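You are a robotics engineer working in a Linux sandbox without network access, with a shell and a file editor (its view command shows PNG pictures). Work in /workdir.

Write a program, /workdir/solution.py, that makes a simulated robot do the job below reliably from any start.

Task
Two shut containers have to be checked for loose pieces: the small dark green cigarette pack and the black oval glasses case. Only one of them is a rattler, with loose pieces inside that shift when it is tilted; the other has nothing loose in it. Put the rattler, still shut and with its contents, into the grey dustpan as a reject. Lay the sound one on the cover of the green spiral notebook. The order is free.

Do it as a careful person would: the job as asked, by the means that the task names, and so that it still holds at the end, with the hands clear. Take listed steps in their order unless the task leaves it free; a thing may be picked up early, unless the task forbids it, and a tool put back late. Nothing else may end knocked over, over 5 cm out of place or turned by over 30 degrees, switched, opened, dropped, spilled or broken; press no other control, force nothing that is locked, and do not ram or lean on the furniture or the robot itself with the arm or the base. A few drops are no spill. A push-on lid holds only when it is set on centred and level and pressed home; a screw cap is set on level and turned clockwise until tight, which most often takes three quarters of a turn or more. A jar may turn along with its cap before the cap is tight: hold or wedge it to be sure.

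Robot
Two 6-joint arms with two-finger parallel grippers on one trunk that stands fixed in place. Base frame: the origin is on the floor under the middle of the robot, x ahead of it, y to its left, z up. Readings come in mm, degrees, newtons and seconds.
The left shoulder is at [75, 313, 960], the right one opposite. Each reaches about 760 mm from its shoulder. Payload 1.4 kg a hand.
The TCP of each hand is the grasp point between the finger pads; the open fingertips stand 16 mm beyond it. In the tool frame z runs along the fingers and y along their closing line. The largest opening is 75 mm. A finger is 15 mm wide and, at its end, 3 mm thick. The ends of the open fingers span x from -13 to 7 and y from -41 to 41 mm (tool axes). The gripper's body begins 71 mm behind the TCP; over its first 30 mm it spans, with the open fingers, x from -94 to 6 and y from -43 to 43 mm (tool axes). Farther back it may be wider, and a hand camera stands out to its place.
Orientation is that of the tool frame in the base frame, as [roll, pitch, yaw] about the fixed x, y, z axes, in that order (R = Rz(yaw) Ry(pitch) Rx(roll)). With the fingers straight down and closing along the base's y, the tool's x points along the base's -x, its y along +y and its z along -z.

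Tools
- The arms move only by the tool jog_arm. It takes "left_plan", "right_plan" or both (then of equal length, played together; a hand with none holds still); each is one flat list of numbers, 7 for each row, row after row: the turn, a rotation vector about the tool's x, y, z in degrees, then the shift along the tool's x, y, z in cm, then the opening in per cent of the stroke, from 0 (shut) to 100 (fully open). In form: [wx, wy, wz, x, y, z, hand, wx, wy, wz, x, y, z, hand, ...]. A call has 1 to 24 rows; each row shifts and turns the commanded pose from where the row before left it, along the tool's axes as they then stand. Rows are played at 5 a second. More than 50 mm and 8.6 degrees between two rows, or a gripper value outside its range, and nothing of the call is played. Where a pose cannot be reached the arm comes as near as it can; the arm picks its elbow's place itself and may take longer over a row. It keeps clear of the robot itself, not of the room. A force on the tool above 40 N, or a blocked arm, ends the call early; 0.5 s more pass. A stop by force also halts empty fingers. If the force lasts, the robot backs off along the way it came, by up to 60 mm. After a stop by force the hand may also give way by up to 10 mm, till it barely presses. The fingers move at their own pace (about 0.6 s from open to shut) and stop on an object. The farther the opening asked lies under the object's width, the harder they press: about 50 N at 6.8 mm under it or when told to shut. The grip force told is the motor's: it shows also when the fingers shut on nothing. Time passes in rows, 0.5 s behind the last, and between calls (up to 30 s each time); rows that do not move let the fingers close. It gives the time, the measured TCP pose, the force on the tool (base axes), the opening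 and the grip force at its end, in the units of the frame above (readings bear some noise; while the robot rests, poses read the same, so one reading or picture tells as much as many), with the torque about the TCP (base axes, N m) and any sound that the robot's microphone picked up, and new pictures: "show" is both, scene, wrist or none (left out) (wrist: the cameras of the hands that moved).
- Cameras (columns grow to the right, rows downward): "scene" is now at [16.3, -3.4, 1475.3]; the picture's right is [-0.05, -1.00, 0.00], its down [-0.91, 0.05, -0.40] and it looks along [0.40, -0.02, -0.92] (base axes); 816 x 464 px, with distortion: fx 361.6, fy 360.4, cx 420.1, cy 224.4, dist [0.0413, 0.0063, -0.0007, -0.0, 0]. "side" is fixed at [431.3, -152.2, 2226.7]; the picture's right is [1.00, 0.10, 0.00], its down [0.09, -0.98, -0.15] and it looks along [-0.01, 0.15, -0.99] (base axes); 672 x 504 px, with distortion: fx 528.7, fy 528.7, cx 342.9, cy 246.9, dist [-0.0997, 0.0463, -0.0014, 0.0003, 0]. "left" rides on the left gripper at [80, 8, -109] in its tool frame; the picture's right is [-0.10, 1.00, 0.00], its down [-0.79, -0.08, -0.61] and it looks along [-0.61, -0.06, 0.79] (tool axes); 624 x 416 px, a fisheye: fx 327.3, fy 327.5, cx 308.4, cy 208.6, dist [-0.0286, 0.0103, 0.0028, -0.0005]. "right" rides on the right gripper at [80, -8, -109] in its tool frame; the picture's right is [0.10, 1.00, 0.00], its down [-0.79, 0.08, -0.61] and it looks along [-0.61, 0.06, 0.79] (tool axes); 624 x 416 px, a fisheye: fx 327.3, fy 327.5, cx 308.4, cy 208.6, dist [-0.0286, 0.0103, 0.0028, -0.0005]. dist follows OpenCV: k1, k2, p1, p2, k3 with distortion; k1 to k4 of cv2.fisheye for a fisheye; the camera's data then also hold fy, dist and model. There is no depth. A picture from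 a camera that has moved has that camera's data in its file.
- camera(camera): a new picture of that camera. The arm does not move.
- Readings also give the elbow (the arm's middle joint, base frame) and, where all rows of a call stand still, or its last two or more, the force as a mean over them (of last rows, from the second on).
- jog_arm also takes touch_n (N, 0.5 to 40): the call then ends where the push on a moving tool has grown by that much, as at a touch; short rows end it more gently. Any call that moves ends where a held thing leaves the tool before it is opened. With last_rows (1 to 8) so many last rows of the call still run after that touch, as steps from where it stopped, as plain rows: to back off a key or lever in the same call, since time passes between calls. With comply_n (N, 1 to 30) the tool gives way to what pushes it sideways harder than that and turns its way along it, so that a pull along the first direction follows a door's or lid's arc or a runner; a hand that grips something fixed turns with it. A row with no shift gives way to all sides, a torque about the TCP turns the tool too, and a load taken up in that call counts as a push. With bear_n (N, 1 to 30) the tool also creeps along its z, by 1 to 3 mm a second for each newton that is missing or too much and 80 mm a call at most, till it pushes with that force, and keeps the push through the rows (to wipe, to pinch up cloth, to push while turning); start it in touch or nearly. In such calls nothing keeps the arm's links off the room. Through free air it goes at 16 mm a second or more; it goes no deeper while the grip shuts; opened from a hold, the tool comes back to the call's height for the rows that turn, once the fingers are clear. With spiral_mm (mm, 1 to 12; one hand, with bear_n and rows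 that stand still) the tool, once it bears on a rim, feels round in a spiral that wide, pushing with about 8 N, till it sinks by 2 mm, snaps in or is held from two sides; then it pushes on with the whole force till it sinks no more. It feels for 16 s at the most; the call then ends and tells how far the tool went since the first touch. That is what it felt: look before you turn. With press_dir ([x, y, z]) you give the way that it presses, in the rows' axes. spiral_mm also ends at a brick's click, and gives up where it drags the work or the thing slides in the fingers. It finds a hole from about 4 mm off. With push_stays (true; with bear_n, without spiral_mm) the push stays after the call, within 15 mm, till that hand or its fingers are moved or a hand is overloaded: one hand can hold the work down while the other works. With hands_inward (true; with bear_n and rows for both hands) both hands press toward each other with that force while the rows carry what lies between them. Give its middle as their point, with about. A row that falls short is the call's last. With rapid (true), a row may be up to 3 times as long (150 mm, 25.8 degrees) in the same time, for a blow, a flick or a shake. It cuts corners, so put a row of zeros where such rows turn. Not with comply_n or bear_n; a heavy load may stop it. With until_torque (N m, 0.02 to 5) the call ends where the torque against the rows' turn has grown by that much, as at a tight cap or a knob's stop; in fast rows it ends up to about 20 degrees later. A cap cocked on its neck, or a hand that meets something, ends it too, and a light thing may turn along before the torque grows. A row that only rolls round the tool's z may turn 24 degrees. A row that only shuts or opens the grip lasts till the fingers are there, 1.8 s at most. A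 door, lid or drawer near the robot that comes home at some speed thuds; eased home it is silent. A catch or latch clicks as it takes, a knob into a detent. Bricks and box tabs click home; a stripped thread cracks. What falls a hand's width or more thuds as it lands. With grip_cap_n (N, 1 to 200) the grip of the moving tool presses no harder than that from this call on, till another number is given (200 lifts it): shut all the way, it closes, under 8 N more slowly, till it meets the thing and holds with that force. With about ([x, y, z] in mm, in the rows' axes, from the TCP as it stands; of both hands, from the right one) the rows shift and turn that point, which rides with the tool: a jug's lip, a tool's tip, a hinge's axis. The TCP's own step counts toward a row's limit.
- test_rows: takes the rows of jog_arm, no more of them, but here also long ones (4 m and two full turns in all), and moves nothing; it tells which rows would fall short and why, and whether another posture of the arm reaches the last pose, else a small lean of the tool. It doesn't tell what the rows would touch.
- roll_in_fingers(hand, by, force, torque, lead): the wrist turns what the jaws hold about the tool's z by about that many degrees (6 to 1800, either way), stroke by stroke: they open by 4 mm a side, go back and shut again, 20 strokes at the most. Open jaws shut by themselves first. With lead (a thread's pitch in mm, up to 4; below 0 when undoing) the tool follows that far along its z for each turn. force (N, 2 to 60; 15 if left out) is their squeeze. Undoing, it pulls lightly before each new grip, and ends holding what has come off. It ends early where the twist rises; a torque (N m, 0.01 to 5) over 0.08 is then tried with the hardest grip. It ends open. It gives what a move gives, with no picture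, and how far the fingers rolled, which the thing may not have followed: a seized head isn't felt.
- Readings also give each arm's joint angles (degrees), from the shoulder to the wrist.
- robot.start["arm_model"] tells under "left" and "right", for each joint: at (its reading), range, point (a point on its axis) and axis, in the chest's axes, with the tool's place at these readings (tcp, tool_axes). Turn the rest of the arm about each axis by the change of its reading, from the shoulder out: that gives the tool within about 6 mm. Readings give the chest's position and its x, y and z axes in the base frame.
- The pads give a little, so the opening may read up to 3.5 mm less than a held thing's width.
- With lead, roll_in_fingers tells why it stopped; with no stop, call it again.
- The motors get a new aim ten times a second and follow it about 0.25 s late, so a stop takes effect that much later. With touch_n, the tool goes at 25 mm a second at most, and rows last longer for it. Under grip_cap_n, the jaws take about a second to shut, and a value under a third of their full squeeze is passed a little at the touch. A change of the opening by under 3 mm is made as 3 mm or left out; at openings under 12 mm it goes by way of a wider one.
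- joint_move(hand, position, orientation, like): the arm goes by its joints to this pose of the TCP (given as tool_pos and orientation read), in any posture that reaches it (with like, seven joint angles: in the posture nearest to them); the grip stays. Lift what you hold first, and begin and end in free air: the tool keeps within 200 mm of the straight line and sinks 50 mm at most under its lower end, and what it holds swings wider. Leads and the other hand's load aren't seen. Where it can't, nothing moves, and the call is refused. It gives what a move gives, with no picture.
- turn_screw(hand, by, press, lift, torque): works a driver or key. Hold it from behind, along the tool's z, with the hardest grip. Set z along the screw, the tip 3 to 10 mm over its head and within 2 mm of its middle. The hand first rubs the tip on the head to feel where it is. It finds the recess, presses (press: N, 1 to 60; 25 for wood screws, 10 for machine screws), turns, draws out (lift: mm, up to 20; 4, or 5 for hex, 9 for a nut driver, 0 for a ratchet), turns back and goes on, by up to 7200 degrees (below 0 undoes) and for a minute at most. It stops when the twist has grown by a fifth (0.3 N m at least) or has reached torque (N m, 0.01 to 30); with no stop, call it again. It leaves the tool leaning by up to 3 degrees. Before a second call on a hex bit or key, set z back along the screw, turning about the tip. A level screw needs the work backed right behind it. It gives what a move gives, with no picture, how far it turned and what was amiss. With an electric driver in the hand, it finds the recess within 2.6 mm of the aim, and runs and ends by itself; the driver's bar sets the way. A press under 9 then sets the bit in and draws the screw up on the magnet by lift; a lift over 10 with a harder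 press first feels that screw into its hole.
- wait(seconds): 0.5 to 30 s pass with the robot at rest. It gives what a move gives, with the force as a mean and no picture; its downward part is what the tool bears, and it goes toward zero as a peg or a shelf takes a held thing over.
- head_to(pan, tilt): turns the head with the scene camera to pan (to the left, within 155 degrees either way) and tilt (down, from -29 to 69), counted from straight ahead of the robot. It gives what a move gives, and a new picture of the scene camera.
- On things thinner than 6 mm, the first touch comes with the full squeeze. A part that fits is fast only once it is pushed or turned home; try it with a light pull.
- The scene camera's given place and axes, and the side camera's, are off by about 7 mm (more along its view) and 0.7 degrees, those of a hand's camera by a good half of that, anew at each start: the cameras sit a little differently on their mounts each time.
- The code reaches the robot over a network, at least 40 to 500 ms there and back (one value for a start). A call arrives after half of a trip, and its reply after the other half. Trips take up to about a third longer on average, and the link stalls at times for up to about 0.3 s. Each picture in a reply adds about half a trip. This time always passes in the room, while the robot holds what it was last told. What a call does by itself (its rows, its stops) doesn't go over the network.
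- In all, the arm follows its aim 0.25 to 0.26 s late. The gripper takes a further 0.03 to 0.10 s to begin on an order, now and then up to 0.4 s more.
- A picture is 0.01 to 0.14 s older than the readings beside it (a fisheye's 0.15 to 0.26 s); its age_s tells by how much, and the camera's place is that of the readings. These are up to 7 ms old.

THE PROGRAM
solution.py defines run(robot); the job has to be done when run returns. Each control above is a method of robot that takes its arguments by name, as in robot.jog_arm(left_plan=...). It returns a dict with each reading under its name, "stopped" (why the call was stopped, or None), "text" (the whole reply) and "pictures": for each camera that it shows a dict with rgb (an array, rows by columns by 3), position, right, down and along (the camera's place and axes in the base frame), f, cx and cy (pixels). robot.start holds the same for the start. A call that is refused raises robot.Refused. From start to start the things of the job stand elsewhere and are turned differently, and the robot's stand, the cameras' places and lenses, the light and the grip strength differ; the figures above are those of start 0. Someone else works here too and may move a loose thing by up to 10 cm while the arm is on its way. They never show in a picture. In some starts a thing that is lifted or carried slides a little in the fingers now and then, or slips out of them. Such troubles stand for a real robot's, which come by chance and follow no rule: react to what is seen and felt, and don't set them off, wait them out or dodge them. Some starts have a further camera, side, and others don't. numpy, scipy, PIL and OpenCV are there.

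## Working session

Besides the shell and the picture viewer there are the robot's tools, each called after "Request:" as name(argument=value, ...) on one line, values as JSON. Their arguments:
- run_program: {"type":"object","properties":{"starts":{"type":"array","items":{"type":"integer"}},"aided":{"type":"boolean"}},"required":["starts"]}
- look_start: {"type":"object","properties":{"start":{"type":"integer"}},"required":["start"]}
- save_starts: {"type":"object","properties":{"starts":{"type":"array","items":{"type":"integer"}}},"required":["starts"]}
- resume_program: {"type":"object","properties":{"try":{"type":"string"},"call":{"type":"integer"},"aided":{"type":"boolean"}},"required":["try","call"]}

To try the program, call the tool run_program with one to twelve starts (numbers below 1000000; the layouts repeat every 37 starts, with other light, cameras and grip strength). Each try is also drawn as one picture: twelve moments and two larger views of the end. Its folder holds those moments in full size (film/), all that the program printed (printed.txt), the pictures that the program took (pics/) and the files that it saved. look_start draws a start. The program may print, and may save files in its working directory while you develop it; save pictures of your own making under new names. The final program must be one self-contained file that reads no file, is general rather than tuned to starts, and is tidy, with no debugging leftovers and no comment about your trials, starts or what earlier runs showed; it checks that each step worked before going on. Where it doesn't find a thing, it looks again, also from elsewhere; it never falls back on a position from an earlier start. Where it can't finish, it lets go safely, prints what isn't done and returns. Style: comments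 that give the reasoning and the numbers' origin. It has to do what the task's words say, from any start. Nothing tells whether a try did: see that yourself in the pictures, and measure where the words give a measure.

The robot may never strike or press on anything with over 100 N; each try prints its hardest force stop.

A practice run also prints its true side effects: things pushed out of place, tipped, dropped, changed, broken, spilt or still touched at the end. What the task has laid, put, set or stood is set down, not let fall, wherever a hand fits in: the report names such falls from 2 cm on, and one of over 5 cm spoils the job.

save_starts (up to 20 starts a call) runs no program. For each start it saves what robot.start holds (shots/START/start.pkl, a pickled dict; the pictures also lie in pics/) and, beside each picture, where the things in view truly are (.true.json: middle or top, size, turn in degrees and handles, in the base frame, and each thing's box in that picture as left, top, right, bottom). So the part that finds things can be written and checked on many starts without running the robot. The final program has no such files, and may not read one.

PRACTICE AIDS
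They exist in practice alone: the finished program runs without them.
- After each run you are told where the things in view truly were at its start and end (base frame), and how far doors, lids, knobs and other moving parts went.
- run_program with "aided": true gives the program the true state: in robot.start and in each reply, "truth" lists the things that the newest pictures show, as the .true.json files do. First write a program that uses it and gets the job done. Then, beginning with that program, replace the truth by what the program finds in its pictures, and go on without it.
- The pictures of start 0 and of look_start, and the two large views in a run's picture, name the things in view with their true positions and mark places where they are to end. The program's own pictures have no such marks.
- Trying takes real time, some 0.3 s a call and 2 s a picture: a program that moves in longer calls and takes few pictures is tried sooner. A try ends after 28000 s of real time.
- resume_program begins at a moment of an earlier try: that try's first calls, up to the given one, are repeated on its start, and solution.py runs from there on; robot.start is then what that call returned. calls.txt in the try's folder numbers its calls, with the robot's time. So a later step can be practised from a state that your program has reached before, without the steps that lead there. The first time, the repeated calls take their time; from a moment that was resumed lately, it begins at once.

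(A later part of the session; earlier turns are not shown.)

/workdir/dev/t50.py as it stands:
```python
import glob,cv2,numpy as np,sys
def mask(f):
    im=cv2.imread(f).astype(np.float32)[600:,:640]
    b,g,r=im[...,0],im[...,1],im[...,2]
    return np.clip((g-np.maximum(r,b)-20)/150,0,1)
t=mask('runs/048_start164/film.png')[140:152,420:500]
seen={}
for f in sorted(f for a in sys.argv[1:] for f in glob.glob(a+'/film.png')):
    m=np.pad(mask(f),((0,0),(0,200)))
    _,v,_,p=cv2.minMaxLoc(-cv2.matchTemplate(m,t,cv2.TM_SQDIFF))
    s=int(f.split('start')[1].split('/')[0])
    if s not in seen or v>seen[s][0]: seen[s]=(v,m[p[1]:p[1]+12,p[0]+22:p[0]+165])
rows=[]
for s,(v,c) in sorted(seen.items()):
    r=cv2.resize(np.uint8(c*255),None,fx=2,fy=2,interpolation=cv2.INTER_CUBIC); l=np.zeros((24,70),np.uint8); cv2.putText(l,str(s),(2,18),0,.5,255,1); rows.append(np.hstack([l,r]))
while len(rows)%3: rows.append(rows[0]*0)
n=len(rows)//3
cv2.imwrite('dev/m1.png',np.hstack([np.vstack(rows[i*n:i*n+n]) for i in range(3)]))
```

Request:
run_program(starts=[2235,2236,2237,2238,2239,2240,2241,2242,2243,2244,2245,2246], aided=false)

```text
start 2235: the program ran to its end; ended at 364 s after 142 calls; force stops 0; side effects: none; picture: runs/070_start2235/film.png
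truly, at the start (base frame, mm): cigarette pack middle [769.0, 314.0, 753.0], turned 8.0 degrees; dustpan middle [473.0, -268.0, 775.0], turned 90.0 degrees; glasses case middle [366.0, 244.0, 763.0], turned -61.0 degrees; notebook middle [619.0, 125.0, 749.0], turned -101.0 degrees
truly, at the end (base frame, mm): cigarette pack middle [483.0, -222.0, 757.0], turned 79.0 degrees; dustpan middle [473.0, -267.0, 775.0], turned 90.0 degrees; glasses case middle [608.0, 99.0, 776.0], turned -10.0 degrees; notebook middle [619.0, 125.0, 749.0], turned -101.0 degrees
truly, parts that move: cigarette pack lid turns from 0 (shut) to 150 (open) degrees: -0 at the start, -0 to -0 on the way, 0 at the end; cover of the yellow paperback book turns from 0 (shut) to 180 (open) degrees: -0 at the start, -0 to -0 on the way, -0 at the end; front half of the yellow paperback book turns from 0 (shut) to 180 (open) degrees: -0 at the start, -0 to -0 on the way, -0 at the end; cover of the blue paperback book turns from 0 (shut) to 180 (open) degrees: -0 at the start, -0 to -0 on the way, -0 at the end; front half of the blue paperback book turns from 0 (shut) to 180 (open) degrees: -0 at the start, -0 to -0 on the way, -0 at the end; cover of the white paperback book turns from 0 (shut) to 180 (open) degrees: -0 at the start, -0 to -0 on the way, -0 at the end; front half of the white paperback book turns from 0 (shut) to 180 (open) degrees: -0 at the start, -0 to -0 on the way, -0 at the end; cover of the pale pink paperback book turns from 0 (shut) to 180 (open) degrees: -0 at the start, -0 to -0 on the way, -0 at the end
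Looking again: left arm: something holds it back.
Looking again: left arm: something holds it back.
Looking again: left arm: something holds it back.
Tilted the glasses case: nothing was heard or felt.
Tilted the cigarette pack: nothing was heard or felt.
No rattle was heard or felt in either; the cigarette pack is the reject by elimination.
Done: the glasses case lies on the notebook.
Done: the cigarette pack lies in the dustpan.

start 2236: the program ran to its end; ended at 194 s after 86 calls; force stops 0; side effects: none; picture: runs/070_start2236/film.png
truly, at the start (base frame, mm): cigarette pack middle [582.0, 526.0, 753.0], turned 97.0 degrees; dustpan middle [760.0, -209.0, 775.0], turned -48.0 degrees; glasses case middle [284.0, 161.0, 763.0], turned 123.0 degrees; notebook middle [573.0, 37.0, 749.0], turned 54.0 degrees; cigarette pack lid middle [541.0, 521.0, 756.0], turned to -0.0 degrees (shut 0.0, open 150.0)
truly, at the end (base frame, mm): cigarette pack middle [737.0, -260.0, 757.0], turned 74.0 degrees; dustpan middle [760.0, -210.0, 775.0], turned -48.0 degrees; glasses case middle [570.0, 33.0, 776.0], turned 147.0 degrees; notebook middle [573.0, 37.0, 749.0], turned 54.0 degrees; cover of the black paperback book middle [379.0, 788.0, 771.0], turned to -0.0 degrees (shut 0.0, open 180.0); front half of the black paperback book middle [380.0, 788.0, 765.0], turned to -0.0 degrees (shut 0.0, open 180.0); black paperback book middle [380.0, 788.0, 755.0], turned -46.0 degrees
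truly, parts that move: cigarette pack lid turns from 0 (shut) to 150 (open) degrees: -0 at the start, -0 to -0 on the way, -0 at the end; cover of the black paperback book turns from 0 (shut) to 180 (open) degrees: -0 at the start, -0 to -0 on the way, -0 at the end; front half of the black paperback book turns from 0 (shut) to 180 (open) degrees: -0 at the start, -0 to -0 on the way, -0 at the end; cover of the yellow paperback book turns from 0 (shut) to 180 (open) degrees: -0 at the start, -0 to -0 on the way, -0 at the end; front half of the yellow paperback book turns from 0 (shut) to 180 (open) degrees: -0 at the start, -0 to -0 on the way, -0 at the end; cover of the blue paperback book turns from 0 (shut) to 180 (open) degrees: -0 at the start, -0 to -0 on the way, -0 at the end; front half of the blue paperback book turns from 0 (shut) to 180 (open) degrees: -0 at the start, -0 to -0 on the way, -0 at the end; cover of the pale pink paperback book turns from 0 (shut) to 180 (open) degrees: -0 at the start, -0 to -0 on the way, -0 at the end
Looking again: the glasses case has been moved.
Tilted the glasses case: nothing was heard or felt.
Tilted the cigarette pack: nothing was heard or felt.
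No rattle was heard or felt in either; the cigarette pack is the reject by elimination.
Done: the glasses case lies on the notebook.
Done: the cigarette pack lies in the dustpan.

start 2237: the program ran to its end; ended at 170 s after 95 calls; force stops 0; side effects: none; picture: runs/070_start2237/film.png
truly, at the start (base frame, mm): cigarette pack middle [674.0, 353.0, 753.0], turned 85.0 degrees; dustpan middle [397.0, -299.0, 775.0], turned 86.0 degrees; glasses case middle [313.0, 374.0, 763.0], turned 130.0 degrees; notebook middle [435.0, 72.0, 749.0], turned -100.0 degrees; cover of the yellow paperback book middle [648.0, -112.0, 775.0], turned to -0.0 degrees (shut 0.0, open 180.0); front half of the yellow paperback book middle [648.0, -112.0, 772.0], turned to -0.0 degrees (shut 0.0, open 180.0); yellow paperback book middle [648.0, -112.0, 765.0], turned -94.0 degrees; cover of the blue paperback book middle [650.0, -115.0, 760.0], turned to -0.0 degrees (shut 0.0, open 180.0); front half of the blue paperback book middle [650.0, -115.0, 756.0], turned to -0.0 degrees (shut 0.0, open 180.0)
truly, at the end (base frame, mm): cigarette pack middle [403.0, -241.0, 757.0], turned 75.0 degrees; dustpan middle [398.0, -296.0, 775.0], turned 86.0 degrees; glasses case middle [438.0, 66.0, 776.0], turned 172.0 degrees; notebook middle [435.0, 72.0, 749.0], turned -100.0 degrees; cigarette pack lid middle [363.0, -230.0, 760.0], turned to 0.0 degrees (shut 0.0, open 150.0)
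truly, parts that move: cover of the yellow paperback book turns from 0 (shut) to 180 (open) degrees: -0 at the start, -0 to -0 on the way, -0 at the end; front half of the yellow paperback book turns from 0 (shut) to 180 (open) degrees: -0 at the start, -0 to -0 on the way, -0 at the end; cover of the blue paperback book turns from 0 (shut) to 180 (open) degrees: -0 at the start, -0 to -0 on the way, -0 at the end; front half of the blue paperback book turns from 0 (shut) to 180 (open) degrees: -0 at the start, -0 to -0 on the way, -0 at the end; cigarette pack lid turns from 0 (shut) to 150 (open) degrees: -0 at the start, -0 to -0 on the way, 0 at the end; cover of the pale pink paperback book turns from 0 (shut) to 180 (open) degrees: -0 at the start, -0 to -0 on the way, -0 at the end; front half of the pale pink paperback book turns from 0 (shut) to 180 (open) degrees: -0 at the start, -0 to -0 on the way, -0 at the end; cover of the white paperback book turns from 0 (shut) to 180 (open) degrees: -0 at the start, -0 to -0 on the way, -0 at the end
Looking again: the glasses case has been moved.
Looking again: the glasses case has been moved.
Tilted the glasses case: nothing was heard or felt.
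Tilted the cigarette pack: nothing was heard or felt.
No rattle was heard or felt in either; the cigarette pack is the reject by elimination.
Done: the glasses case lies on the notebook.
Done: the cigarette pack lies in the dustpan.

start 2238: the program ran to its end; ended at 193 s after 97 calls; force stops 0; side effects: none; picture: runs/070_start2238/film.png
truly, at the start (base frame, mm): cigarette pack middle [663.0, 254.0, 753.0], turned -35.0 degrees; dustpan middle [406.0, -389.0, 775.0], turned 93.0 degrees; glasses case middle [387.0, 344.0, 763.0], turned 33.0 degrees; notebook middle [647.0, 66.0, 749.0], turned 95.0 degrees; cigarette pack lid middle [687.0, 288.0, 756.0], turned to -0.0 degrees (shut 0.0, open 150.0)
truly, at the end (base frame, mm): cigarette pack middle [398.0, -337.0, 757.0], turned -104.0 degrees; dustpan middle [406.0, -389.0, 775.0], turned 93.0 degrees; glasses case middle [683.0, 88.0, 776.0], turned 14.0 degrees; notebook middle [647.0, 66.0, 749.0], turned 95.0 degrees; cigarette pack lid middle [439.0, -347.0, 760.0], turned to -0.0 degrees (shut 0.0, open 150.0)
truly, parts that move: cigarette pack lid turns from 0 (shut) to 150 (open) degrees: -0 at the start, -0 to -0 on the way, -0 at the end; cover of the yellow paperback book turns from 0 (shut) to 180 (open) degrees: -0 at the start, -0 to -0 on the way, -0 at the end; front half of the yellow paperback book turns from 0 (shut) to 180 (open) degrees: -0 at the start, -0 to -0 on the way, -0 at the end; cover of the blue paperback book turns from 0 (shut) to 180 (open) degrees: -0 at the start, -0 to -0 on the way, -0 at the end; front half of the blue paperback book turns from 0 (shut) to 180 (open) degrees: -0 at the start, -0 to -0 on the way, -0 at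 the end; cover of the white paperback book turns from 0 (shut) to 180 (open) degrees: -0 at the start, -0 to -0 on the way, -0 at the end; front half of the white paperback book turns from 0 (shut) to 180 (open) degrees: -0 at the start, -0 to -0 on the way, -0 at the end; cover of the pale pink paperback book turns from 0 (shut) to 180 (open) degrees: -0 at the start, -0 to -0 on the way, -0 at the end
Looking again: the glasses case has been moved.
Tilted the glasses case: nothing was heard or felt.
Tilted the cigarette pack: nothing was heard or felt.
No rattle was heard or felt in either; the cigarette pack is the reject by elimination.
Done: the glasses case lies on the notebook.
Done: the cigarette pack lies in the dustpan.

start 2239: the program ran to its end; ended at 186 s after 98 calls; force stops 0; side effects: none; picture: runs/070_start2239/film.png
truly, at the start (base frame, mm): cigarette pack middle [733.0, 343.0, 753.0], turned 179.0 degrees; dustpan middle [439.0, -239.0, 775.0], turned 91.0 degrees; glasses case middle [444.0, 346.0, 763.0], turned 143.0 degrees; notebook middle [567.0, 128.0, 749.0], turned 84.0 degrees
truly, at the end (base frame, mm): cigarette pack middle [441.0, -192.0, 757.0], turned 76.0 degrees; dustpan middle [439.0, -239.0, 775.0], turned 91.0 degrees; glasses case middle [585.0, 131.0, 776.0], turned 162.0 degrees; notebook middle [567.0, 128.0, 749.0], turned 84.0 degrees
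truly, parts that move: cigarette pack lid turns from 0 (shut) to 150 (open) degrees: -0 at the start, -0 to -0 on the way, -0 at the end; cover of the white paperback book turns from 0 (shut) to 180 (open) degrees: -0 at the start, -0 to -0 on the way, -0 at the end; front half of the white paperback book turns from 0 (shut) to 180 (open) degrees: -0 at the start, -0 to -0 on the way, -0 at the end; cover of the pale pink paperback book turns from 0 (shut) to 180 (open) degrees: -0 at the start, -0 to -0 on the way, -0 at the end; front half of the pale pink paperback book turns from 0 (shut) to 180 (open) degrees: -0 at the start, -0 to -0 on the way, -0 at the end; cover of the yellow paperback book turns from 0 (shut) to 180 (open) degrees: -0 at the start, -0 to -0 on the way, -0 at the end; front half of the yellow paperback book turns from 0 (shut) to 180 (open) degrees: -0 at the start, -0 to -0 on the way, -0 at the end; cover of the blue paperback book turns from 0 (shut) to 180 (open) degrees: -0 at the start, -0 to -0 on the way, -0 at the end
Tilted the glasses case: nothing was heard or felt.
Tilted the cigarette pack: nothing was heard or felt.
No rattle was heard or felt in either; the cigarette pack is the reject by elimination.
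Done: the glasses case lies on the notebook.
Done: the cigarette pack lies in the dustpan.

start 2240: the program ran to its end; ended at 226 s after 118 calls; force stops 0; side effects: none; picture: runs/070_start2240/film.png
truly, at the start (base frame, mm): cigarette pack middle [770.0, 310.0, 753.0], turned 69.0 degrees; dustpan middle [352.0, -313.0, 775.0], turned 87.0 degrees; glasses case middle [266.0, 171.0, 763.0], turned 44.0 degrees; notebook middle [556.0, 96.0, 749.0], turned 95.0 degrees; cover of the yellow paperback book middle [598.0, -112.0, 775.0], turned to -0.0 degrees (shut 0.0, open 180.0); front half of the yellow paperback book middle [598.0, -112.0, 772.0], turned to -0.0 degrees (shut 0.0, open 180.0); yellow paperback book middle [598.0, -112.0, 765.0], turned -94.0 degrees; cover of the blue paperback book middle [600.0, -115.0, 760.0], turned to -0.0 degrees (shut 0.0, open 180.0); front half of the blue paperback book middle [600.0, -115.0, 756.0], turned to -0.0 degrees (shut 0.0, open 180.0); blue paperback book middle [600.0, -115.0, 747.0], turned -86.0 degrees
truly, at the end (base frame, mm): cigarette pack middle [364.0, -279.0, 757.0], turned 74.0 degrees; dustpan middle [352.0, -313.0, 775.0], turned 87.0 degrees; glasses case middle [551.0, 108.0, 776.0], turned 5.0 degrees; notebook middle [556.0, 96.0, 749.0], turned 95.0 degrees; cigarette pack lid middle [323.0, -267.0, 760.0], turned to -0.0 degrees (shut 0.0, open 150.0)
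truly, parts that move: cover of the yellow paperback book turns from 0 (shut) to 180 (open) degrees: -0 at the start, -0 to -0 on the way, -0 at the end; front half of the yellow paperback book turns from 0 (shut) to 180 (open) degrees: -0 at the start, -0 to -0 on the way, -0 at the end; cover of the blue paperback book turns from 0 (shut) to 180 (open) degrees: -0 at the start, -0 to -0 on the way, -0 at the end; front half of the blue paperback book turns from 0 (shut) to 180 (open) degrees: -0 at the start, -0 to -0 on the way, -0 at the end; cigarette pack lid turns from 0 (shut) to 150 (open) degrees: -0 at the start, -0 to 0.1 on the way, -0 at the end; cover of the white paperback book turns from 0 (shut) to 180 (open) degrees: -0 at the start, -0 to -0 on the way, -0 at the end; front half of the white paperback book turns from 0 (shut) to 180 (open) degrees: -0 at the start, -0 to -0 on the way, -0 at the end; cover of the pale pink paperback book turns from 0 (shut) to 180 (open) degrees: -0 at the start, -0 to -0 on the way, -0 at the end
Tilted the glasses case: nothing was heard or felt.
Tilted the cigarette pack: nothing was heard or felt.
No rattle was heard or felt in either; the cigarette pack is the reject by elimination.
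Done: the glasses case lies on the notebook.
Done: the cigarette pack lies in the dustpan.

start 2241: the program ran to its end; ended at 220 s after 102 calls; force stops 0; side effects: none; picture: runs/070_start2241/film.png
truly, at the start (base frame, mm): cigarette pack middle [790.0, 406.0, 753.0], turned -144.0 degrees; dustpan middle [473.0, -318.0, 775.0], turned 90.0 degrees; glasses case middle [359.0, 366.0, 763.0], turned 85.0 degrees; notebook middle [591.0, 79.0, 749.0], turned 109.0 degrees
truly, at the end (base frame, mm): cigarette pack middle [480.0, -273.0, 757.0], turned 71.0 degrees; dustpan middle [473.0, -318.0, 775.0], turned 90.0 degrees; glasses case middle [597.0, 96.0, 776.0], turned 29.0 degrees; notebook middle [591.0, 79.0, 749.0], turned 109.0 degrees
truly, parts that move: cigarette pack lid turns from 0 (shut) to 150 (open) degrees: -0 at the start, -0 to -0 on the way, -0 at the end; cover of the pale pink paperback book turns from 0 (shut) to 180 (open) degrees: -0 at the start, -0 to -0 on the way, -0 at the end; front half of the pale pink paperback book turns from 0 (shut) to 180 (open) degrees: -0 at the start, -0 to -0 on the way, -0 at the end; cover of the white paperback book turns from 0 (shut) to 180 (open) degrees: -0 at the start, -0 to -0 on the way, -0 at the end; front half of the white paperback book turns from 0 (shut) to 180 (open) degrees: -0 at the start, -0 to -0 on the way, -0 at the end; cover of the black paperback book turns from 0 (shut) to 180 (open) degrees: -0 at the start, -0 to -0 on the way, -0 at the end; front half of the black paperback book turns from 0 (shut) to 180 (open) degrees: -0 at the start, -0 to -0 on the way, -0 at the end; cover of the yellow paperback book turns from 0 (shut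) to 180 (open) degrees: -0 at the start, -0 to -0 on the way, -0 at the end
Looking again: the glasses case has been moved.
Tilted the glasses case: nothing was heard or felt.
Tilted the cigarette pack: nothing was heard or felt.
No rattle was heard or felt in either; the cigarette pack is the reject by elimination.
Done: the glasses case lies on the notebook.
Done: the cigarette pack lies in the dustpan.

start 2242: the program ran to its end; ended at 189 s after 87 calls; force stops 0; side effects: none; picture: runs/070_start2242/film.png
truly, at the start (base frame, mm): cigarette pack middle [752.0, 294.0, 753.0], turned 84.0 degrees; dustpan middle [373.0, -418.0, 775.0], turned 90.0 degrees; glasses case middle [309.0, 256.0, 763.0], turned 100.0 degrees; notebook middle [571.0, -15.0, 749.0], turned -84.0 degrees; cover of the yellow paperback book middle [598.0, -212.0, 775.0], turned to -0.0 degrees (shut 0.0, open 180.0); front half of the yellow paperback book middle [598.0, -212.0, 772.0], turned to -0.0 degrees (shut 0.0, open 180.0); yellow paperback book middle [598.0, -212.0, 765.0], turned -94.0 degrees; cover of the blue paperback book middle [600.0, -215.0, 760.0], turned to -0.0 degrees (shut 0.0, open 180.0); front half of the blue paperback book middle [600.0, -215.0, 756.0], turned to -0.0 degrees (shut 0.0, open 180.0); blue paperback book middle [600.0, -215.0, 747.0], turned -86.0 degrees
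truly, at the end (base frame, mm): cigarette pack middle [379.0, -378.0, 757.0], turned 75.0 degrees; dustpan middle [373.0, -418.0, 775.0], turned 90.0 degrees; glasses case middle [556.0, -12.0, 776.0], turned -171.0 degrees; notebook middle [571.0, -15.0, 749.0], turned -84.0 degrees; cigarette pack lid middle [339.0, -368.0, 760.0], turned to -0.0 degrees (shut 0.0, open 150.0)
truly, parts that move: cover of the yellow paperback book turns from 0 (shut) to 180 (open) degrees: -0 at the start, -0 to -0 on the way, -0 at the end; front half of the yellow paperback book turns from 0 (shut) to 180 (open) degrees: -0 at the start, -0 to -0 on the way, -0 at the end; cover of the blue paperback book turns from 0 (shut) to 180 (open) degrees: -0 at the start, -0 to -0 on the way, -0 at the end; front half of the blue paperback book turns from 0 (shut) to 180 (open) degrees: -0 at the start, -0 to -0 on the way, -0 at the end; cigarette pack lid turns from 0 (shut) to 150 (open) degrees: -0 at the start, -0 to -0 on the way, -0 at the end; cover of the white paperback book turns from 0 (shut) to 180 (open) degrees: -0 at the start, -0 to -0 on the way, -0 at the end; front half of the white paperback book turns from 0 (shut) to 180 (open) degrees: -0 at the start, -0 to -0 on the way, -0 at the end; cover of the pale pink paperback book turns from 0 (shut) to 180 (open) degrees: -0 at the start, -0 to -0 on the way, -0 at the end
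Tilted the glasses case: nothing was heard or felt.
Tilted the cigarette pack: nothing was heard or felt.
No rattle was heard or felt in either; the cigarette pack is the reject by elimination.
Done: the glasses case lies on the notebook.
Done: the cigarette pack lies in the dustpan.

start 2243: the program ran to its end; ended at 177 s after 87 calls; force stops 0; side effects: none; picture: runs/070_start2243/film.png
truly, at the start (base frame, mm): cigarette pack middle [745.0, 265.0, 753.0], turned 74.0 degrees; dustpan middle [373.0, -418.0, 775.0], turned 90.0 degrees; glasses case middle [265.0, 121.0, 763.0], turned 103.0 degrees; notebook middle [519.0, -20.0, 749.0], turned -104.0 degrees; cover of the yellow paperback book middle [598.0, -212.0, 775.0], turned to -0.0 degrees (shut 0.0, open 180.0); front half of the yellow paperback book middle [598.0, -212.0, 772.0], turned to -0.0 degrees (shut 0.0, open 180.0); yellow paperback book middle [598.0, -212.0, 765.0], turned -94.0 degrees; cover of the blue paperback book middle [600.0, -215.0, 760.0], turned to -0.0 degrees (shut 0.0, open 180.0); front half of the blue paperback book middle [600.0, -215.0, 756.0], turned to -0.0 degrees (shut 0.0, open 180.0); blue paperback book middle [600.0, -215.0, 747.0], turned -86.0 degrees
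truly, at the end (base frame, mm): cigarette pack middle [389.0, -381.0, 757.0], turned 74.0 degrees; dustpan middle [373.0, -418.0, 775.0], turned 90.0 degrees; glasses case middle [509.0, -23.0, 776.0], turned -17.0 degrees; notebook middle [519.0, -20.0, 749.0], turned -104.0 degrees; cigarette pack lid middle [349.0, -370.0, 760.0], turned to -0.0 degrees (shut 0.0, open 150.0)
truly, parts that move: cover of the yellow paperback book turns from 0 (shut) to 180 (open) degrees: -0 at the start, -0 to -0 on the way, -0 at the end; front half of the yellow paperback book turns from 0 (shut) to 180 (open) degrees: -0 at the start, -0 to -0 on the way, -0 at the end; cover of the blue paperback book turns from 0 (shut) to 180 (open) degrees: -0 at the start, -0 to -0 on the way, -0 at the end; front half of the blue paperback book turns from 0 (shut) to 180 (open) degrees: -0 at the start, -0 to -0 on the way, -0 at the end; cigarette pack lid turns from 0 (shut) to 150 (open) degrees: -0 at the start, -0 to 0.1 on the way, -0 at the end; cover of the white paperback book turns from 0 (shut) to 180 (open) degrees: -0 at the start, -0 to -0 on the way, -0 at the end; front half of the white paperback book turns from 0 (shut) to 180 (open) degrees: -0 at the start, -0 to -0 on the way, -0 at the end; cover of the pale pink paperback book turns from 0 (shut) to 180 (open) degrees: -0 at the start, -0 to -0 on the way, -0 at the end
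Tilted the glasses case: nothing was heard or felt.
Tilted the cigarette pack: nothing was heard or felt.
No rattle was heard or felt in either; the cigarette pack is the reject by elimination.
Done: the glasses case lies on the notebook.
Done: the cigarette pack lies in the dustpan.

start 2244: the program ran to its end; ended at 175 s after 93 calls; force stops 0; side effects: none; picture: runs/070_start2244/film.png
truly, at the start (base frame, mm): cigarette pack middle [732.0, 318.0, 753.0], turned 76.0 degrees; dustpan middle [376.0, -428.0, 775.0], turned 92.0 degrees; glasses case middle [353.0, 355.0, 763.0], turned -131.0 degrees; notebook middle [422.0, 93.0, 749.0], turned -95.0 degrees; cover of the yellow paperback book middle [648.0, -112.0, 775.0], turned to -0.0 degrees (shut 0.0, open 180.0); front half of the yellow paperback book middle [648.0, -112.0, 772.0], turned to -0.0 degrees (shut 0.0, open 180.0)
truly, at the end (base frame, mm): cigarette pack middle [385.0, -387.0, 757.0], turned 80.0 degrees; dustpan middle [376.0, -428.0, 775.0], turned 92.0 degrees; glasses case middle [424.0, 95.0, 776.0], turned 177.0 degrees; notebook middle [422.0, 93.0, 749.0], turned -95.0 degrees; cigarette pack lid middle [344.0, -380.0, 760.0], turned to -0.0 degrees (shut 0.0, open 150.0)
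truly, parts that move: cover of the yellow paperback book turns from 0 (shut) to 180 (open) degrees: -0 at the start, -0 to -0 on the way, -0 at the end; front half of the yellow paperback book turns from 0 (shut) to 180 (open) degrees: -0 at the start, -0 to -0 on the way, -0 at the end; cigarette pack lid turns from 0 (shut) to 150 (open) degrees: -0 at the start, -0 to -0 on the way, -0 at the end; cover of the white paperback book turns from 0 (shut) to 180 (open) degrees: -0 at the start, -0 to -0 on the way, -0 at the end; front half of the white paperback book turns from 0 (shut) to 180 (open) degrees: -0 at the start, -0 to -0 on the way, -0 at the end; cover of the pale pink paperback book turns from 0 (shut) to 180 (open) degrees: -0 at the start, -0 to -0 on the way, -0 at the end; front half of the pale pink paperback book turns from 0 (shut) to 180 (open) degrees: -0 at the start, -0 to -0 on the way, -0 at the end; cover of the black paperback book turns from 0 (shut) to 180 (open) degrees: -0 at the start, -0 to -0 on the way, -0 at the end
Looking again: the glasses case has been moved.
Tilted the glasses case: nothing was heard or felt.
Tilted the cigarette pack: nothing was heard or felt.
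No rattle was heard or felt in either; the cigarette pack is the reject by elimination.
Done: the glasses case lies on the notebook.
Done: the cigarette pack lies in the dustpan.

start 2245: the program ran to its end; ended at 197 s after 96 calls; force stops 0; side effects: none; picture: runs/070_start2245/film.png
truly, at the start (base frame, mm): cigarette pack middle [800.0, 327.0, 753.0], turned -63.0 degrees; dustpan middle [423.0, -368.0, 775.0], turned 90.0 degrees; glasses case middle [377.0, 281.0, 763.0], turned -147.0 degrees; notebook middle [467.0, 63.0, 749.0], turned 87.0 degrees
truly, at the end (base frame, mm): cigarette pack middle [421.0, -332.0, 757.0], turned -108.0 degrees; dustpan middle [423.0, -368.0, 775.0], turned 90.0 degrees; glasses case middle [463.0, 62.0, 776.0], turned 176.0 degrees; notebook middle [467.0, 63.0, 749.0], turned 87.0 degrees
truly, parts that move: cigarette pack lid turns from 0 (shut) to 150 (open) degrees: -0 at the start, -0 to -0 on the way, -0 at the end; cover of the white paperback book turns from 0 (shut) to 180 (open) degrees: -0 at the start, -0 to -0 on the way, -0 at the end; front half of the white paperback book turns from 0 (shut) to 180 (open) degrees: -0 at the start, -0 to -0 on the way, -0 at the end; cover of the pale pink paperback book turns from 0 (shut) to 180 (open) degrees: -0 at the start, -0 to -0 on the way, -0 at the end; front half of the pale pink paperback book turns from 0 (shut) to 180 (open) degrees: -0 at the start, -0 to -0 on the way, -0 at the end; cover of the black paperback book turns from 0 (shut) to 180 (open) degrees: -0 at the start, -0 to -0 on the way, -0 at the end; front half of the black paperback book turns from 0 (shut) to 180 (open) degrees: -0 at the start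, -0 to -0 on the way, -0 at the end; cover of the yellow paperback book turns from 0 (shut) to 180 (open) degrees: -0 at the start, -0 to -0 on the way, -0 at the end
Tilted the glasses case: nothing was heard or felt.
Tilted the cigarette pack: nothing was heard or felt.
No rattle was heard or felt in either; the cigarette pack is the reject by elimination.
Done: the glasses case lies on the notebook.
Done: the cigarette pack lies in the dustpan.

start 2246: the program ran to its end; ended at 147 s after 87 calls; force stops 0; side effects: none; picture: runs/070_start2246/film.png
truly, at the start (base frame, mm): cigarette pack middle [575.0, 444.0, 753.0], turned 98.0 degrees; dustpan middle [473.0, -268.0, 775.0], turned 90.0 degrees; glasses case middle [398.0, 319.0, 763.0], turned -8.0 degrees; notebook middle [474.0, 134.0, 749.0], turned 101.0 degrees; cigarette pack lid middle [534.0, 438.0, 756.0], turned to -0.0 degrees (shut 0.0, open 150.0)
truly, at the end (base frame, mm): cigarette pack middle [479.0, -227.0, 757.0], turned 75.0 degrees; dustpan middle [473.0, -268.0, 775.0], turned 90.0 degrees; glasses case middle [475.0, 135.0, 776.0], turned 8.0 degrees; notebook middle [474.0, 134.0, 749.0], turned 101.0 degrees
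truly, parts that move: cigarette pack lid turns from 0 (shut) to 150 (open) degrees: -0 at the start, -0 to -0 on the way, -0 at the end; cover of the yellow paperback book turns from 0 (shut) to 180 (open) degrees: -0 at the start, -0 to -0 on the way, -0 at the end; front half of the yellow paperback book turns from 0 (shut) to 180 (open) degrees: -0 at the start, -0 to -0 on the way, -0 at the end; cover of the blue paperback book turns from 0 (shut) to 180 (open) degrees: -0 at the start, -0 to -0 on the way, -0 at the end; front half of the blue paperback book turns from 0 (shut) to 180 (open) degrees: -0 at the start, -0 to -0 on the way, -0 at the end; cover of the pale pink paperback book turns from 0 (shut) to 180 (open) degrees: -0 at the start, -0 to -0 on the way, -0 at the end; front half of the pale pink paperback book turns from 0 (shut) to 180 (open) degrees: -0 at the start, -0 to -0 on the way, -0 at the end
Looking again: the glasses case has been moved.
Tilted the glasses case: nothing was heard or felt.
Tilted the cigarette pack: nothing was heard or felt.
No rattle was heard or felt in either; the cigarette pack is the reject by elimination.
Done: the glasses case lies on the notebook.
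Done: the cigarette pack lies in the dustpan.
```

View /workdir/runs/070_start2235/film.png

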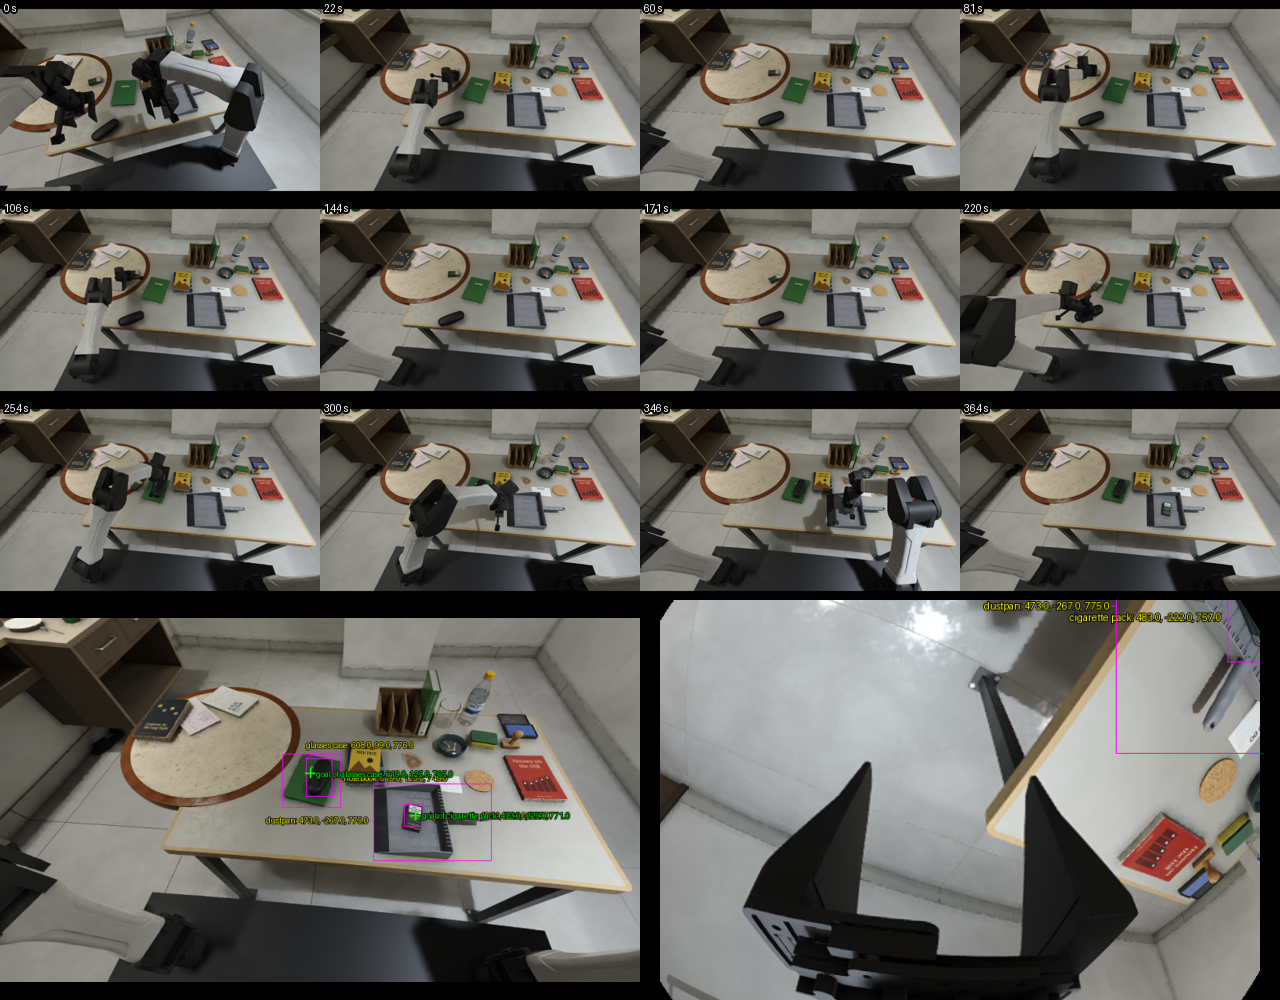

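```bash
cd /workdir && python dev/t50.py 'runs/070_*'; cut -c1-220 runs/070_start2235/calls.txt | head -90; grep -n "holds it back" -B25 -A6 solution.py
```

```text
1 2.3 s jog_arm
2 5.5 s jog_arm
3 7.2 s head_to
4 16.0 s jog_arm
5 19.9 s jog_arm
6 22.3 s jog_arm
7 23.7 s jog_arm
8 25.0 s jog_arm
9 27.3 s jog_arm
10 31.4 s jog_arm
11 32.9 s head_to
12 40.8 s jog_arm
13 47.2 s jog_arm
14 48.6 s jog_arm
15 51.1 s jog_arm
16 52.5 s jog_arm
17 53.6 s jog_arm
18 55.7 s jog_arm
19 59.7 s jog_arm
20 61.1 s head_to
21 69.0 s jog_arm
22 72.9 s jog_arm
23 75.5 s jog_arm
24 76.8 s jog_arm
25 78.1 s jog_arm
26 80.5 s jog_arm
27 84.5 s jog_arm
28 85.9 s head_to
29 94.0 s jog_arm
30 100.3 s jog_arm
31 101.8 s jog_arm
32 104.4 s jog_arm
33 105.8 s jog_arm
34 107.1 s jog_arm
35 109.5 s jog_arm
36 113.2 s jog_arm
37 114.6 s head_to
38 121.8 s jog_arm
39 128.5 s jog_arm
40 129.6 s jog_arm
41 132.5 s jog_arm
42 134.2 s jog_arm
43 136.2 s jog_arm
44 137.4 s jog_arm
45 139.5 s jog_arm
46 144.0 s jog_arm
47 145.5 s head_to
48 153.4 s jog_arm
49 157.4 s jog_arm
50 160.0 s jog_arm
51 161.7 s jog_arm
52 163.7 s jog_arm
53 164.9 s jog_arm
54 167.1 s jog_arm
55 171.1 s jog_arm
56 172.5 s head_to
57 180.2 s jog_arm
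58 184.2 s jog_arm
59 186.6 s jog_arm
60 188.6 s jog_arm
61 190.6 s jog_arm
62 192.9 s jog_arm
63 196.2 s jog_arm
64 197.7 s head_to
65 204.6 s jog_arm
66 206.9 s jog_arm
67 208.8 s jog_arm
68 210.3 s jog_arm
69 212.2 s jog_arm
70 213.4 s jog_arm
71 215.5 s jog_arm
72 216.7 s jog_arm
73 218.5 s jog_arm
74 220.2 s jog_arm
75 223.0 s jog_arm
76 229.5 s jog_arm
77 231.3 s jog_arm
78 236.1 s jog_arm
79 238.4 s jog_arm
80 239.2 s camera
81 241.0 s jog_arm
82 241.5 s camera
83 242.9 s jog_arm
84 244.1 s jog_arm
85 245.2 s jog_arm
86 246.4 s jog_arm
87 247.8 s jog_arm
88 249.3 s jog_arm
89 250.8 s jog_arm
90 252.3 s jog_arm
648-        for target in path:
649-            step = np.linalg.inv(self.aim) @ target
650-            spin = Rotation.from_matrix(step[:3, :3]).as_rotvec(degrees=True)
651-            rows += [*spin, *step[:3, 3] / 10, self.opening / 0.75]
652-            self.aim = target
653-        try:
654-            self.readings = self.robot.jog_arm(**{f'{self.side}_plan': [float(v) for v in rows]}, **options)
655-        except self.robot.Refused as refusal:
656-            self.aim = self.tool
657-            raise Trouble(f'a move of the {self.side} arm was refused: {refusal}') from refusal
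658-        heard = self.readings.get('heard')
659-        self.sounds += bool(heard) and 'thud' not in str(heard)     # a thud is something that fell
660-
661-    def play(self, path, show=False, **options):
662-        """Go through these poses, and check that the arm got there and still has its load."""
663-        for first in range(0, len(path), 24):
664-            if show and first + 24 >= len(path):
665-                options['show'] = 'wrist'
666-            self.jog(path[first:first + 24], **options)
667-            problem = self.readings['stopped']
668-            # A row that falls short ends the call too, but does not count as a stop.
669-            if not problem and 'out of reach' in self.readings['text']:
670-                problem = 'it did not get to where it was sent'
671-            # The soft arm may be held back without a stop by force; 50 mm is over three times its lag.
672-            if not problem and np.linalg.norm(self.tool[:3, 3] - self.aim[:3, 3]) > 50:
673:                problem = 'something holds it back'
674-                self.jog([self.tool], rapid=True)
675-            if problem:         # the robot's own command is then back at about where the tool is
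676-                self.aim = self.tool
677-            # Fingers without force are either on their way to shut, or have only eased for a moment.
678-            if self.load and (problem or self.read('grasp_force') < self.load.squeeze / 4):
679-                self.jog([self.aim] * 5, **options)
```

View /workdir/dev/m1.png

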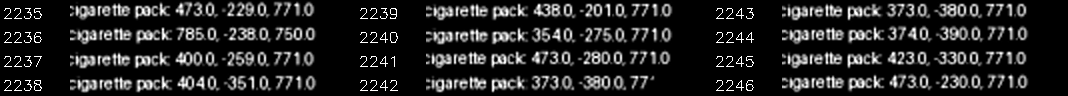

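```bash
cd /workdir && cat dev/tail.py; cat dev/build.sh; ls runs/070_start2235 runs/070_start2235/pics | head -60; sed -n 590,760p solution.py
```

```text
# ---- development logging (not part of the final program)
import pickle as _pickle, time as _time
_LOG = []
def _say(*a):
    with open('trace.txt', 'a') as f: print(*a, file=f)
def _n(v, d=0): return '[' + ' '.join('%.*f' % (d, x) for x in np.ravel(v)) + ']'
def _th(t): return '%s %s %.0f' % (t.kind.name.split()[-1], _n(t.place), np.degrees(wrap(t.yaw)))
_PH = ['']; _CUR = ['']
class _Robot:
    def __init__(s, r): s.r = r; s.start = r.start; s.Refused = r.Refused; s.n = 0; _LOG.append(dict(call='start', r=r.start, ph='', n=0))
    def __getattr__(s, name):
        def call(**k):
            s.n += 1; r = getattr(s.r, name)(**k); _LOG.append(dict(call=name, k=k, r=r, ph=_PH[-1], n=s.n)); _Robot.last = s.n; return r
        return call
def _truth():
    for e in _LOG[::-1]:
        if e['r'].get('pictures'): return {t['name']: t for t in e['r'].get('truth') or []}
def _wrap(name, after=None, owner=None):
    f = getattr(owner, name) if owner else globals()[name]
    def g(*a, **k):
        for x in a:
            if isinstance(x, Thing) and not after: _CUR[0] = x.kind.name
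        if not after: _PH.append(name); _say('==', name, *[_th(x) for x in a if isinstance(x, Thing)])
        try: out = f(*a, **k)
        except Trouble as t:
            if not after: _say('!!', name, t)
            raise
        finally:
            if not after: _PH.pop()
        if after: after(out, *a, **k)
        elif isinstance(out, float): _say('  ->', round(out, 2))
        return out
    setattr(owner, name, g) if owner else globals().__setitem__(name, g)
def _sight(s, view, *a, **k):
    t = _truth().get(s.thing.kind.name); _LOG[-1].setdefault('sight', []).append((s.thing.kind.name, s.thing.place, s.thing.yaw, s.tilt, s.seen, s.quality))
    _say('   see', _th(s.thing), '' if s.thing.kind in (PACK, CASE, NOTEBOOK, DUSTPAN) else 'UPSET%d' % s.thing.kind.size[2], 'q%.2f s%.2f' % (s.quality, s.seen), _n(Rotation.from_matrix(s.tilt).as_rotvec(degrees=True)[:2], 1), 'TRUE %s %s t%s' % (_n(t['centre']), t['yaw'], t['tilt']) if t else '')
_play = Arm.play
def _logged(a, path, *x, **k):
    try: _play(a, path, *x, **k)
    finally:
        r = a.readings; _LOG[-1].update(side=a.side, aim=a.aim, load=a.load and a.load.name, grip=a.grip, mount=a.mount, offset=a.offset)
        _say('%d %s t%.1f n%d at%s err%s e%.0f F%s w%.1f g%.0f' % (_Robot.last, a.side[0], r['time_s'], len(path), _n(a.tool[:3, 3]), _n(a.tool[:3, 3] - a.aim[:3, 3]), a.read('joint angles')[3], _n(a.read('contact_force')), a.read('width'), a.read('grasp_force')), (lambda t: 'T%s y%s t%s' % (_n(t['centre']), t['yaw'], t['tilt']) if t else '')(_tr(_CUR[0])), r.get('heard') or '', (r['stopped'] or '')[:150])
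Arm.play = _logged
for _f in ('find_from_afar', 'find_from_hand'): _wrap(_f, _sight)
for _f in ('pull_in', 'pick_up', 'lower', 'let_go'): _wrap(_f)
for _f in ('survey', 'recover'): _wrap(_f, None, Job)
def _tr(name):
    for e in _LOG[::-1]:
        for t in e['r'].get('truth') or []:
            if t['name'] == name: return t
def _sunk(out, arm):
    t = _tr(arm.load.name)
    _say('   held', _n(arm.grip[:3, 3], 1), round(out), 'TRUE dz %.0f t%s' % (arm.tool[2, 3] - t['centre'][2] + arm.load.size[2] / 2, t['tilt']) if t else '')
_wrap('looseness', _sunk)
_wrap('strap_side', lambda out, *a: _say('   strap %.2f' % out))
_wrap('tilt', lambda out, c, *a: _say('   check', _n(c.shifts, 3), c.sounds, c.done), Check)
_wrap('goals_have_moved', lambda out, j, a: _say('   goals moved', out), Job)
_wrap('plan', lambda out, j, k: _say('   plan', out[0].side, 'lean %.0f shift %.0f' % (np.degrees(np.arccos(-out[1][2, 2])), np.hypot(*out[1][:2, 3])), _th(out[2])), Job)
_run = run
def run(robot):
    try: _run(_Robot(robot))
    finally: _pickle.dump(_LOG, open('log.pkl', 'wb'))
#!/bin/sh
cd /workdir
python - "$@" <<'P'
import glob,sys
s='\n\n'.join(open(f).read().strip('\n')+'\n' for f in sorted(glob.glob('src/*.py')))
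for f in sys.argv[1:]: s+=open(f).read()
open('solution.py','w').write(s)
P
python -c "import solution"
runs/070_start2235:
calls.txt
film
film.png
pics
printed.txt
solution.py

runs/070_start2235/pics:
000_left.json
000_left.png
000_right.json
000_right.png
000_scene.json
000_scene.png
000_side.json
000_side.png
004_scene.json
004_scene.png
005_left.json
005_left.png
007_left.json
007_left.png
015_scene.json
015_scene.png
016_left.json
016_left.png
020_left.json
020_left.png
028_scene.json
028_scene.png
029_left.json
029_left.png
031_left.json
031_left.png
039_scene.json
039_scene.png
040_left.json
040_left.png
044_left.json
044_left.png
052_scene.json
052_scene.png
053_left.json
053_left.png
057_left.json
057_left.png
066_scene.json
066_scene.png
067_left.json
067_left.png
069_left.json
069_left.png
078_scene.json
078_scene.png
079_left.json
079_left.png
080_left.json
080_left.png
088_scene.json
        out, up = np.hypot(x, y) - self.OFFSET - self.WRIST * np.sin(pitch), z - self.WRIST * np.cos(pitch)
        bend = np.arccos(np.clip((out ** 2 + up ** 2 - self.UPPER ** 2 - self.FORE ** 2)
                                 / (2 * self.UPPER * self.FORE), -1, 1))
        shoulder = np.arctan2(out, up) - np.arctan2(self.FORE * np.sin(bend), self.UPPER + self.FORE * np.cos(bend))
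        elbow = bend + self.BEND
        return np.array([swivel, shoulder, elbow, pitch - shoulder - elbow,
                         -np.arcsin(np.clip(axes[1, 2], -1, 1)), np.arctan2(axes[1, 0], axes[1, 1])])

    def slack(self, tool):
        """How far the tightest joint is from its limit; below zero the pose is out of reach.

        Each 4 mm of headroom count as a degree.
        """
        q = self.angles(tool)
        slack = min((q - self.LOW).min(), (self.HIGH - q).min())
        return slack if slack < -0.1 else min(slack, rad(headroom(tool) / 4))

    def inward(self, place):
        """Level direction from a place toward the arm's root."""
        return (self.root - place) * [1, 1, 0] / apart(self.root, place)

    def within_reach(self, tool, elbow=LOW[2]):
        """The pose, drawn in till the elbow is bent that far, and raised clear of the robot's body."""
        while self.angles(tool)[2] < elbow and apart(tool[:3, 3], self.root) > 200:
            tool = shifted(tool, 2 * self.inward(tool[:3, 3]))
        return raised(tool)


class Arm(Reach):
    """One arm, with its last readings, its commanded pose and what its camera has taught it."""

    def __init__(self, robot, side):
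        super().__init__(side)
        self.robot = robot
        self.readings = robot.start
        self.aim = self.tool            # the commanded pose, from which the rows count
        self.opening = 75.0             # as commanded
        self.load = None                # the kind of thing that is held,
        self.grip = None                # the tool's pose in that thing's frame,
        self.width = None               # the opening when it was gripped,
        self.source = None              # and the thing as it lay before
        self.sounds = 0                 # calls in which the microphone picked something up
        self.offset = np.zeros(3)       # from a place as the head sees it to the same in this arm's readings
        self.mount, self.mount_quality = np.zeros(3), 0.0
        self.fit_camera()

    def read(self, name):
        return self.readings[f'{self.side}_{name}']

    @property
    def tool(self):
        """The tool's pose as it was last read."""
        axes = Rotation.from_euler('xyz', self.read('orientation'), degrees=True).as_matrix()
        return pose(self.read('tool_pos'), axes)

    def jog(self, path, **options):
        """One call of jog_arm through these poses, one to a row: degrees, cm and per cent of the stroke."""
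        rows = []
        for target in path:
            step = np.linalg.inv(self.aim) @ target
            spin = Rotation.from_matrix(step[:3, :3]).as_rotvec(degrees=True)
            rows += [*spin, *step[:3, 3] / 10, self.opening / 0.75]
            self.aim = target
        try:
            self.readings = self.robot.jog_arm(**{f'{self.side}_plan': [float(v) for v in rows]}, **options)
        except self.robot.Refused as refusal:
            self.aim = self.tool
            raise Trouble(f'a move of the {self.side} arm was refused: {refusal}') from refusal
        heard = self.readings.get('heard')
        self.sounds += bool(heard) and 'thud' not in str(heard)     # a thud is something that fell

    def play(self, path, show=False, **options):
        """Go through these poses, and check that the arm got there and still has its load."""
        for first in range(0, len(path), 24):
            if show and first + 24 >= len(path):
                options['show'] = 'wrist'
            self.jog(path[first:first + 24], **options)
            problem = self.readings['stopped']
            # A row that falls short ends the call too, but does not count as a stop.
            if not problem and 'out of reach' in self.readings['text']:
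                problem = 'it did not get to where it was sent'
            # The soft arm may be held back without a stop by force; 50 mm is over three times its lag.
            if not problem and np.linalg.norm(self.tool[:3, 3] - self.aim[:3, 3]) > 50:
                problem = 'something holds it back'
                self.jog([self.tool], rapid=True)
            if problem:         # the robot's own command is then back at about where the tool is
                self.aim = self.tool
            # Fingers without force are either on their way to shut, or have only eased for a moment.
            if self.load and (problem or self.read('grasp_force') < self.load.squeeze / 4):
                self.jog([self.aim] * 5, **options)
            if self.load and self.read('width') < 12:       # nothing that is carried is thinner than 21 mm
                problem, self.load = f'the {self.load.name} is no longer in the fingers', None
            if problem:
                raise Trouble(f'{self.side} arm: {problem}')

    def line(self, aim, pace=20, rest=0, **options):
        """Straight to a commanded pose, by `pace` mm and 6 degrees a row at most, then `rest` rows at rest."""
        start = self.aim
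        shift = aim[:3, 3] - start[:3, 3]
        spin = Rotation.from_matrix(start[:3, :3].T @ aim[:3, :3]).as_rotvec()
        path = in_steps(lambda part: pose(start[:3, 3] + shift * part, start[:3, :3] @ Rotation.from_rotvec(
            spin * part).as_matrix()), pace, rad(6))
        self.play(path + [path[-1]] * rest, **options)

    def move(self, target, **options):
        """Straight to a nearby pose, counted from where the tool is.

        The soft arm trails its command by up to 15 mm. So the next step of an approach makes up for
        what the one before left over.
        """
        tool = self.tool
        self.line(self.within_reach(pose(self.aim[:3, 3] + target[:3, 3] - tool[:3, 3],
                                         target[:3, :3] @ tool[:3, :3].T @ self.aim[:3, :3])), **options)

    def rise(self, height, **options):
        """Straight up. A stretched arm lifts poorly, so it draws in as it goes: a degree at the elbow for 7 mm."""
        self.line(self.within_reach(shifted(self.aim, height * UP), self.LOW[2] + rad(max(height, 0) / 7)), **options)

    def swing(self, *targets, rest=0, **options):
        """Long moves through free air, by the joints so that none meets its limit; slower with a load.

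        When a nearly straight elbow bends or stretches fast, the hand strays up to 50 mm above or below
        its readings. So the swing keeps it bent by 50 degrees, and the rest goes by 3 mm a row.
        """
        def between(start, target, part):
            first, last = self.angles(start), self.angles(target)
            tool = self.links(first + (last - first) * part)[1]
            return shifted(tool, max(start[2, 3] + (target[2, 3] - start[2, 3]) * part - tool[2, 3], 0) * UP)

        def creep(start, target):
            return list(np.linspace(start, target, 1 + int(np.ceil(apart(start[:3, 3], target[:3, 3]) / 3))))[1:]

        bent = partial(self.within_reach, elbow=rad(50))
        path = [self.aim] + creep(self.aim, bent(self.aim))
        for target in map(bent, targets):
            path += in_steps(partial(between, path[-1], target), *((50, rad(11)) if self.load else (70, rad(14))))
            path.append(path[-1])           # fast rows would cut the corner without this rest
        path += creep(path[-1], self.within_reach(targets[-1]))
        self.play(path[1:] + [path[-1]] * rest, rapid=True, **options)

    def park(self):
        """Fold the arm out to its side, high above the desk and out of the head's view of it."""
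        self.opening = 75.0
        parked = self.links(rad([72 * self.outward, 10, 88, 80, 0, 0]))[1]
        if not np.allclose(self.aim, parked, atol=0.01):
            self.swing(parked)

    def learn_offset(self, change):
        """Head and hand each err by about 20 mm; a larger difference means that the thing was moved."""
        self.offset = np.clip(self.offset + change, -45, 45)

    def fit_camera(self):
        """Keep the best fit of the open fingers; a dark background spoils some."""
        if self.read('width') > 73:
            mount, quality = fit_mount(View(self.readings['pictures'][self.side]), self.tool)
            if quality > max(self.mount_quality, 0.6):
                self.mount, self.mount_quality = mount, quality

    def hide_in(self, view):
        """Mask this arm and its load in another camera's picture. Its links are about 110 mm thick."""
        joints, tool = self.links(self.angles(self.tool))
        cube = np.array([[x, y, z] for x in (-55, 55) for y in (-55, 55) for z in (-55, 55)])
        for a, b in zip(joints, joints[1:]):
            view.hide(np.vstack([a + cube, b + cube]), 2)
        view.hide(apply(tool, hand_points(self.read('width'))))
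        if self.load:
            view.hide(apply(tool @ np.linalg.inv(self.grip), self.load.hull))

    def view(self):
        """The picture that came with the last move, with the hand masked."""
        self.fit_camera()
```

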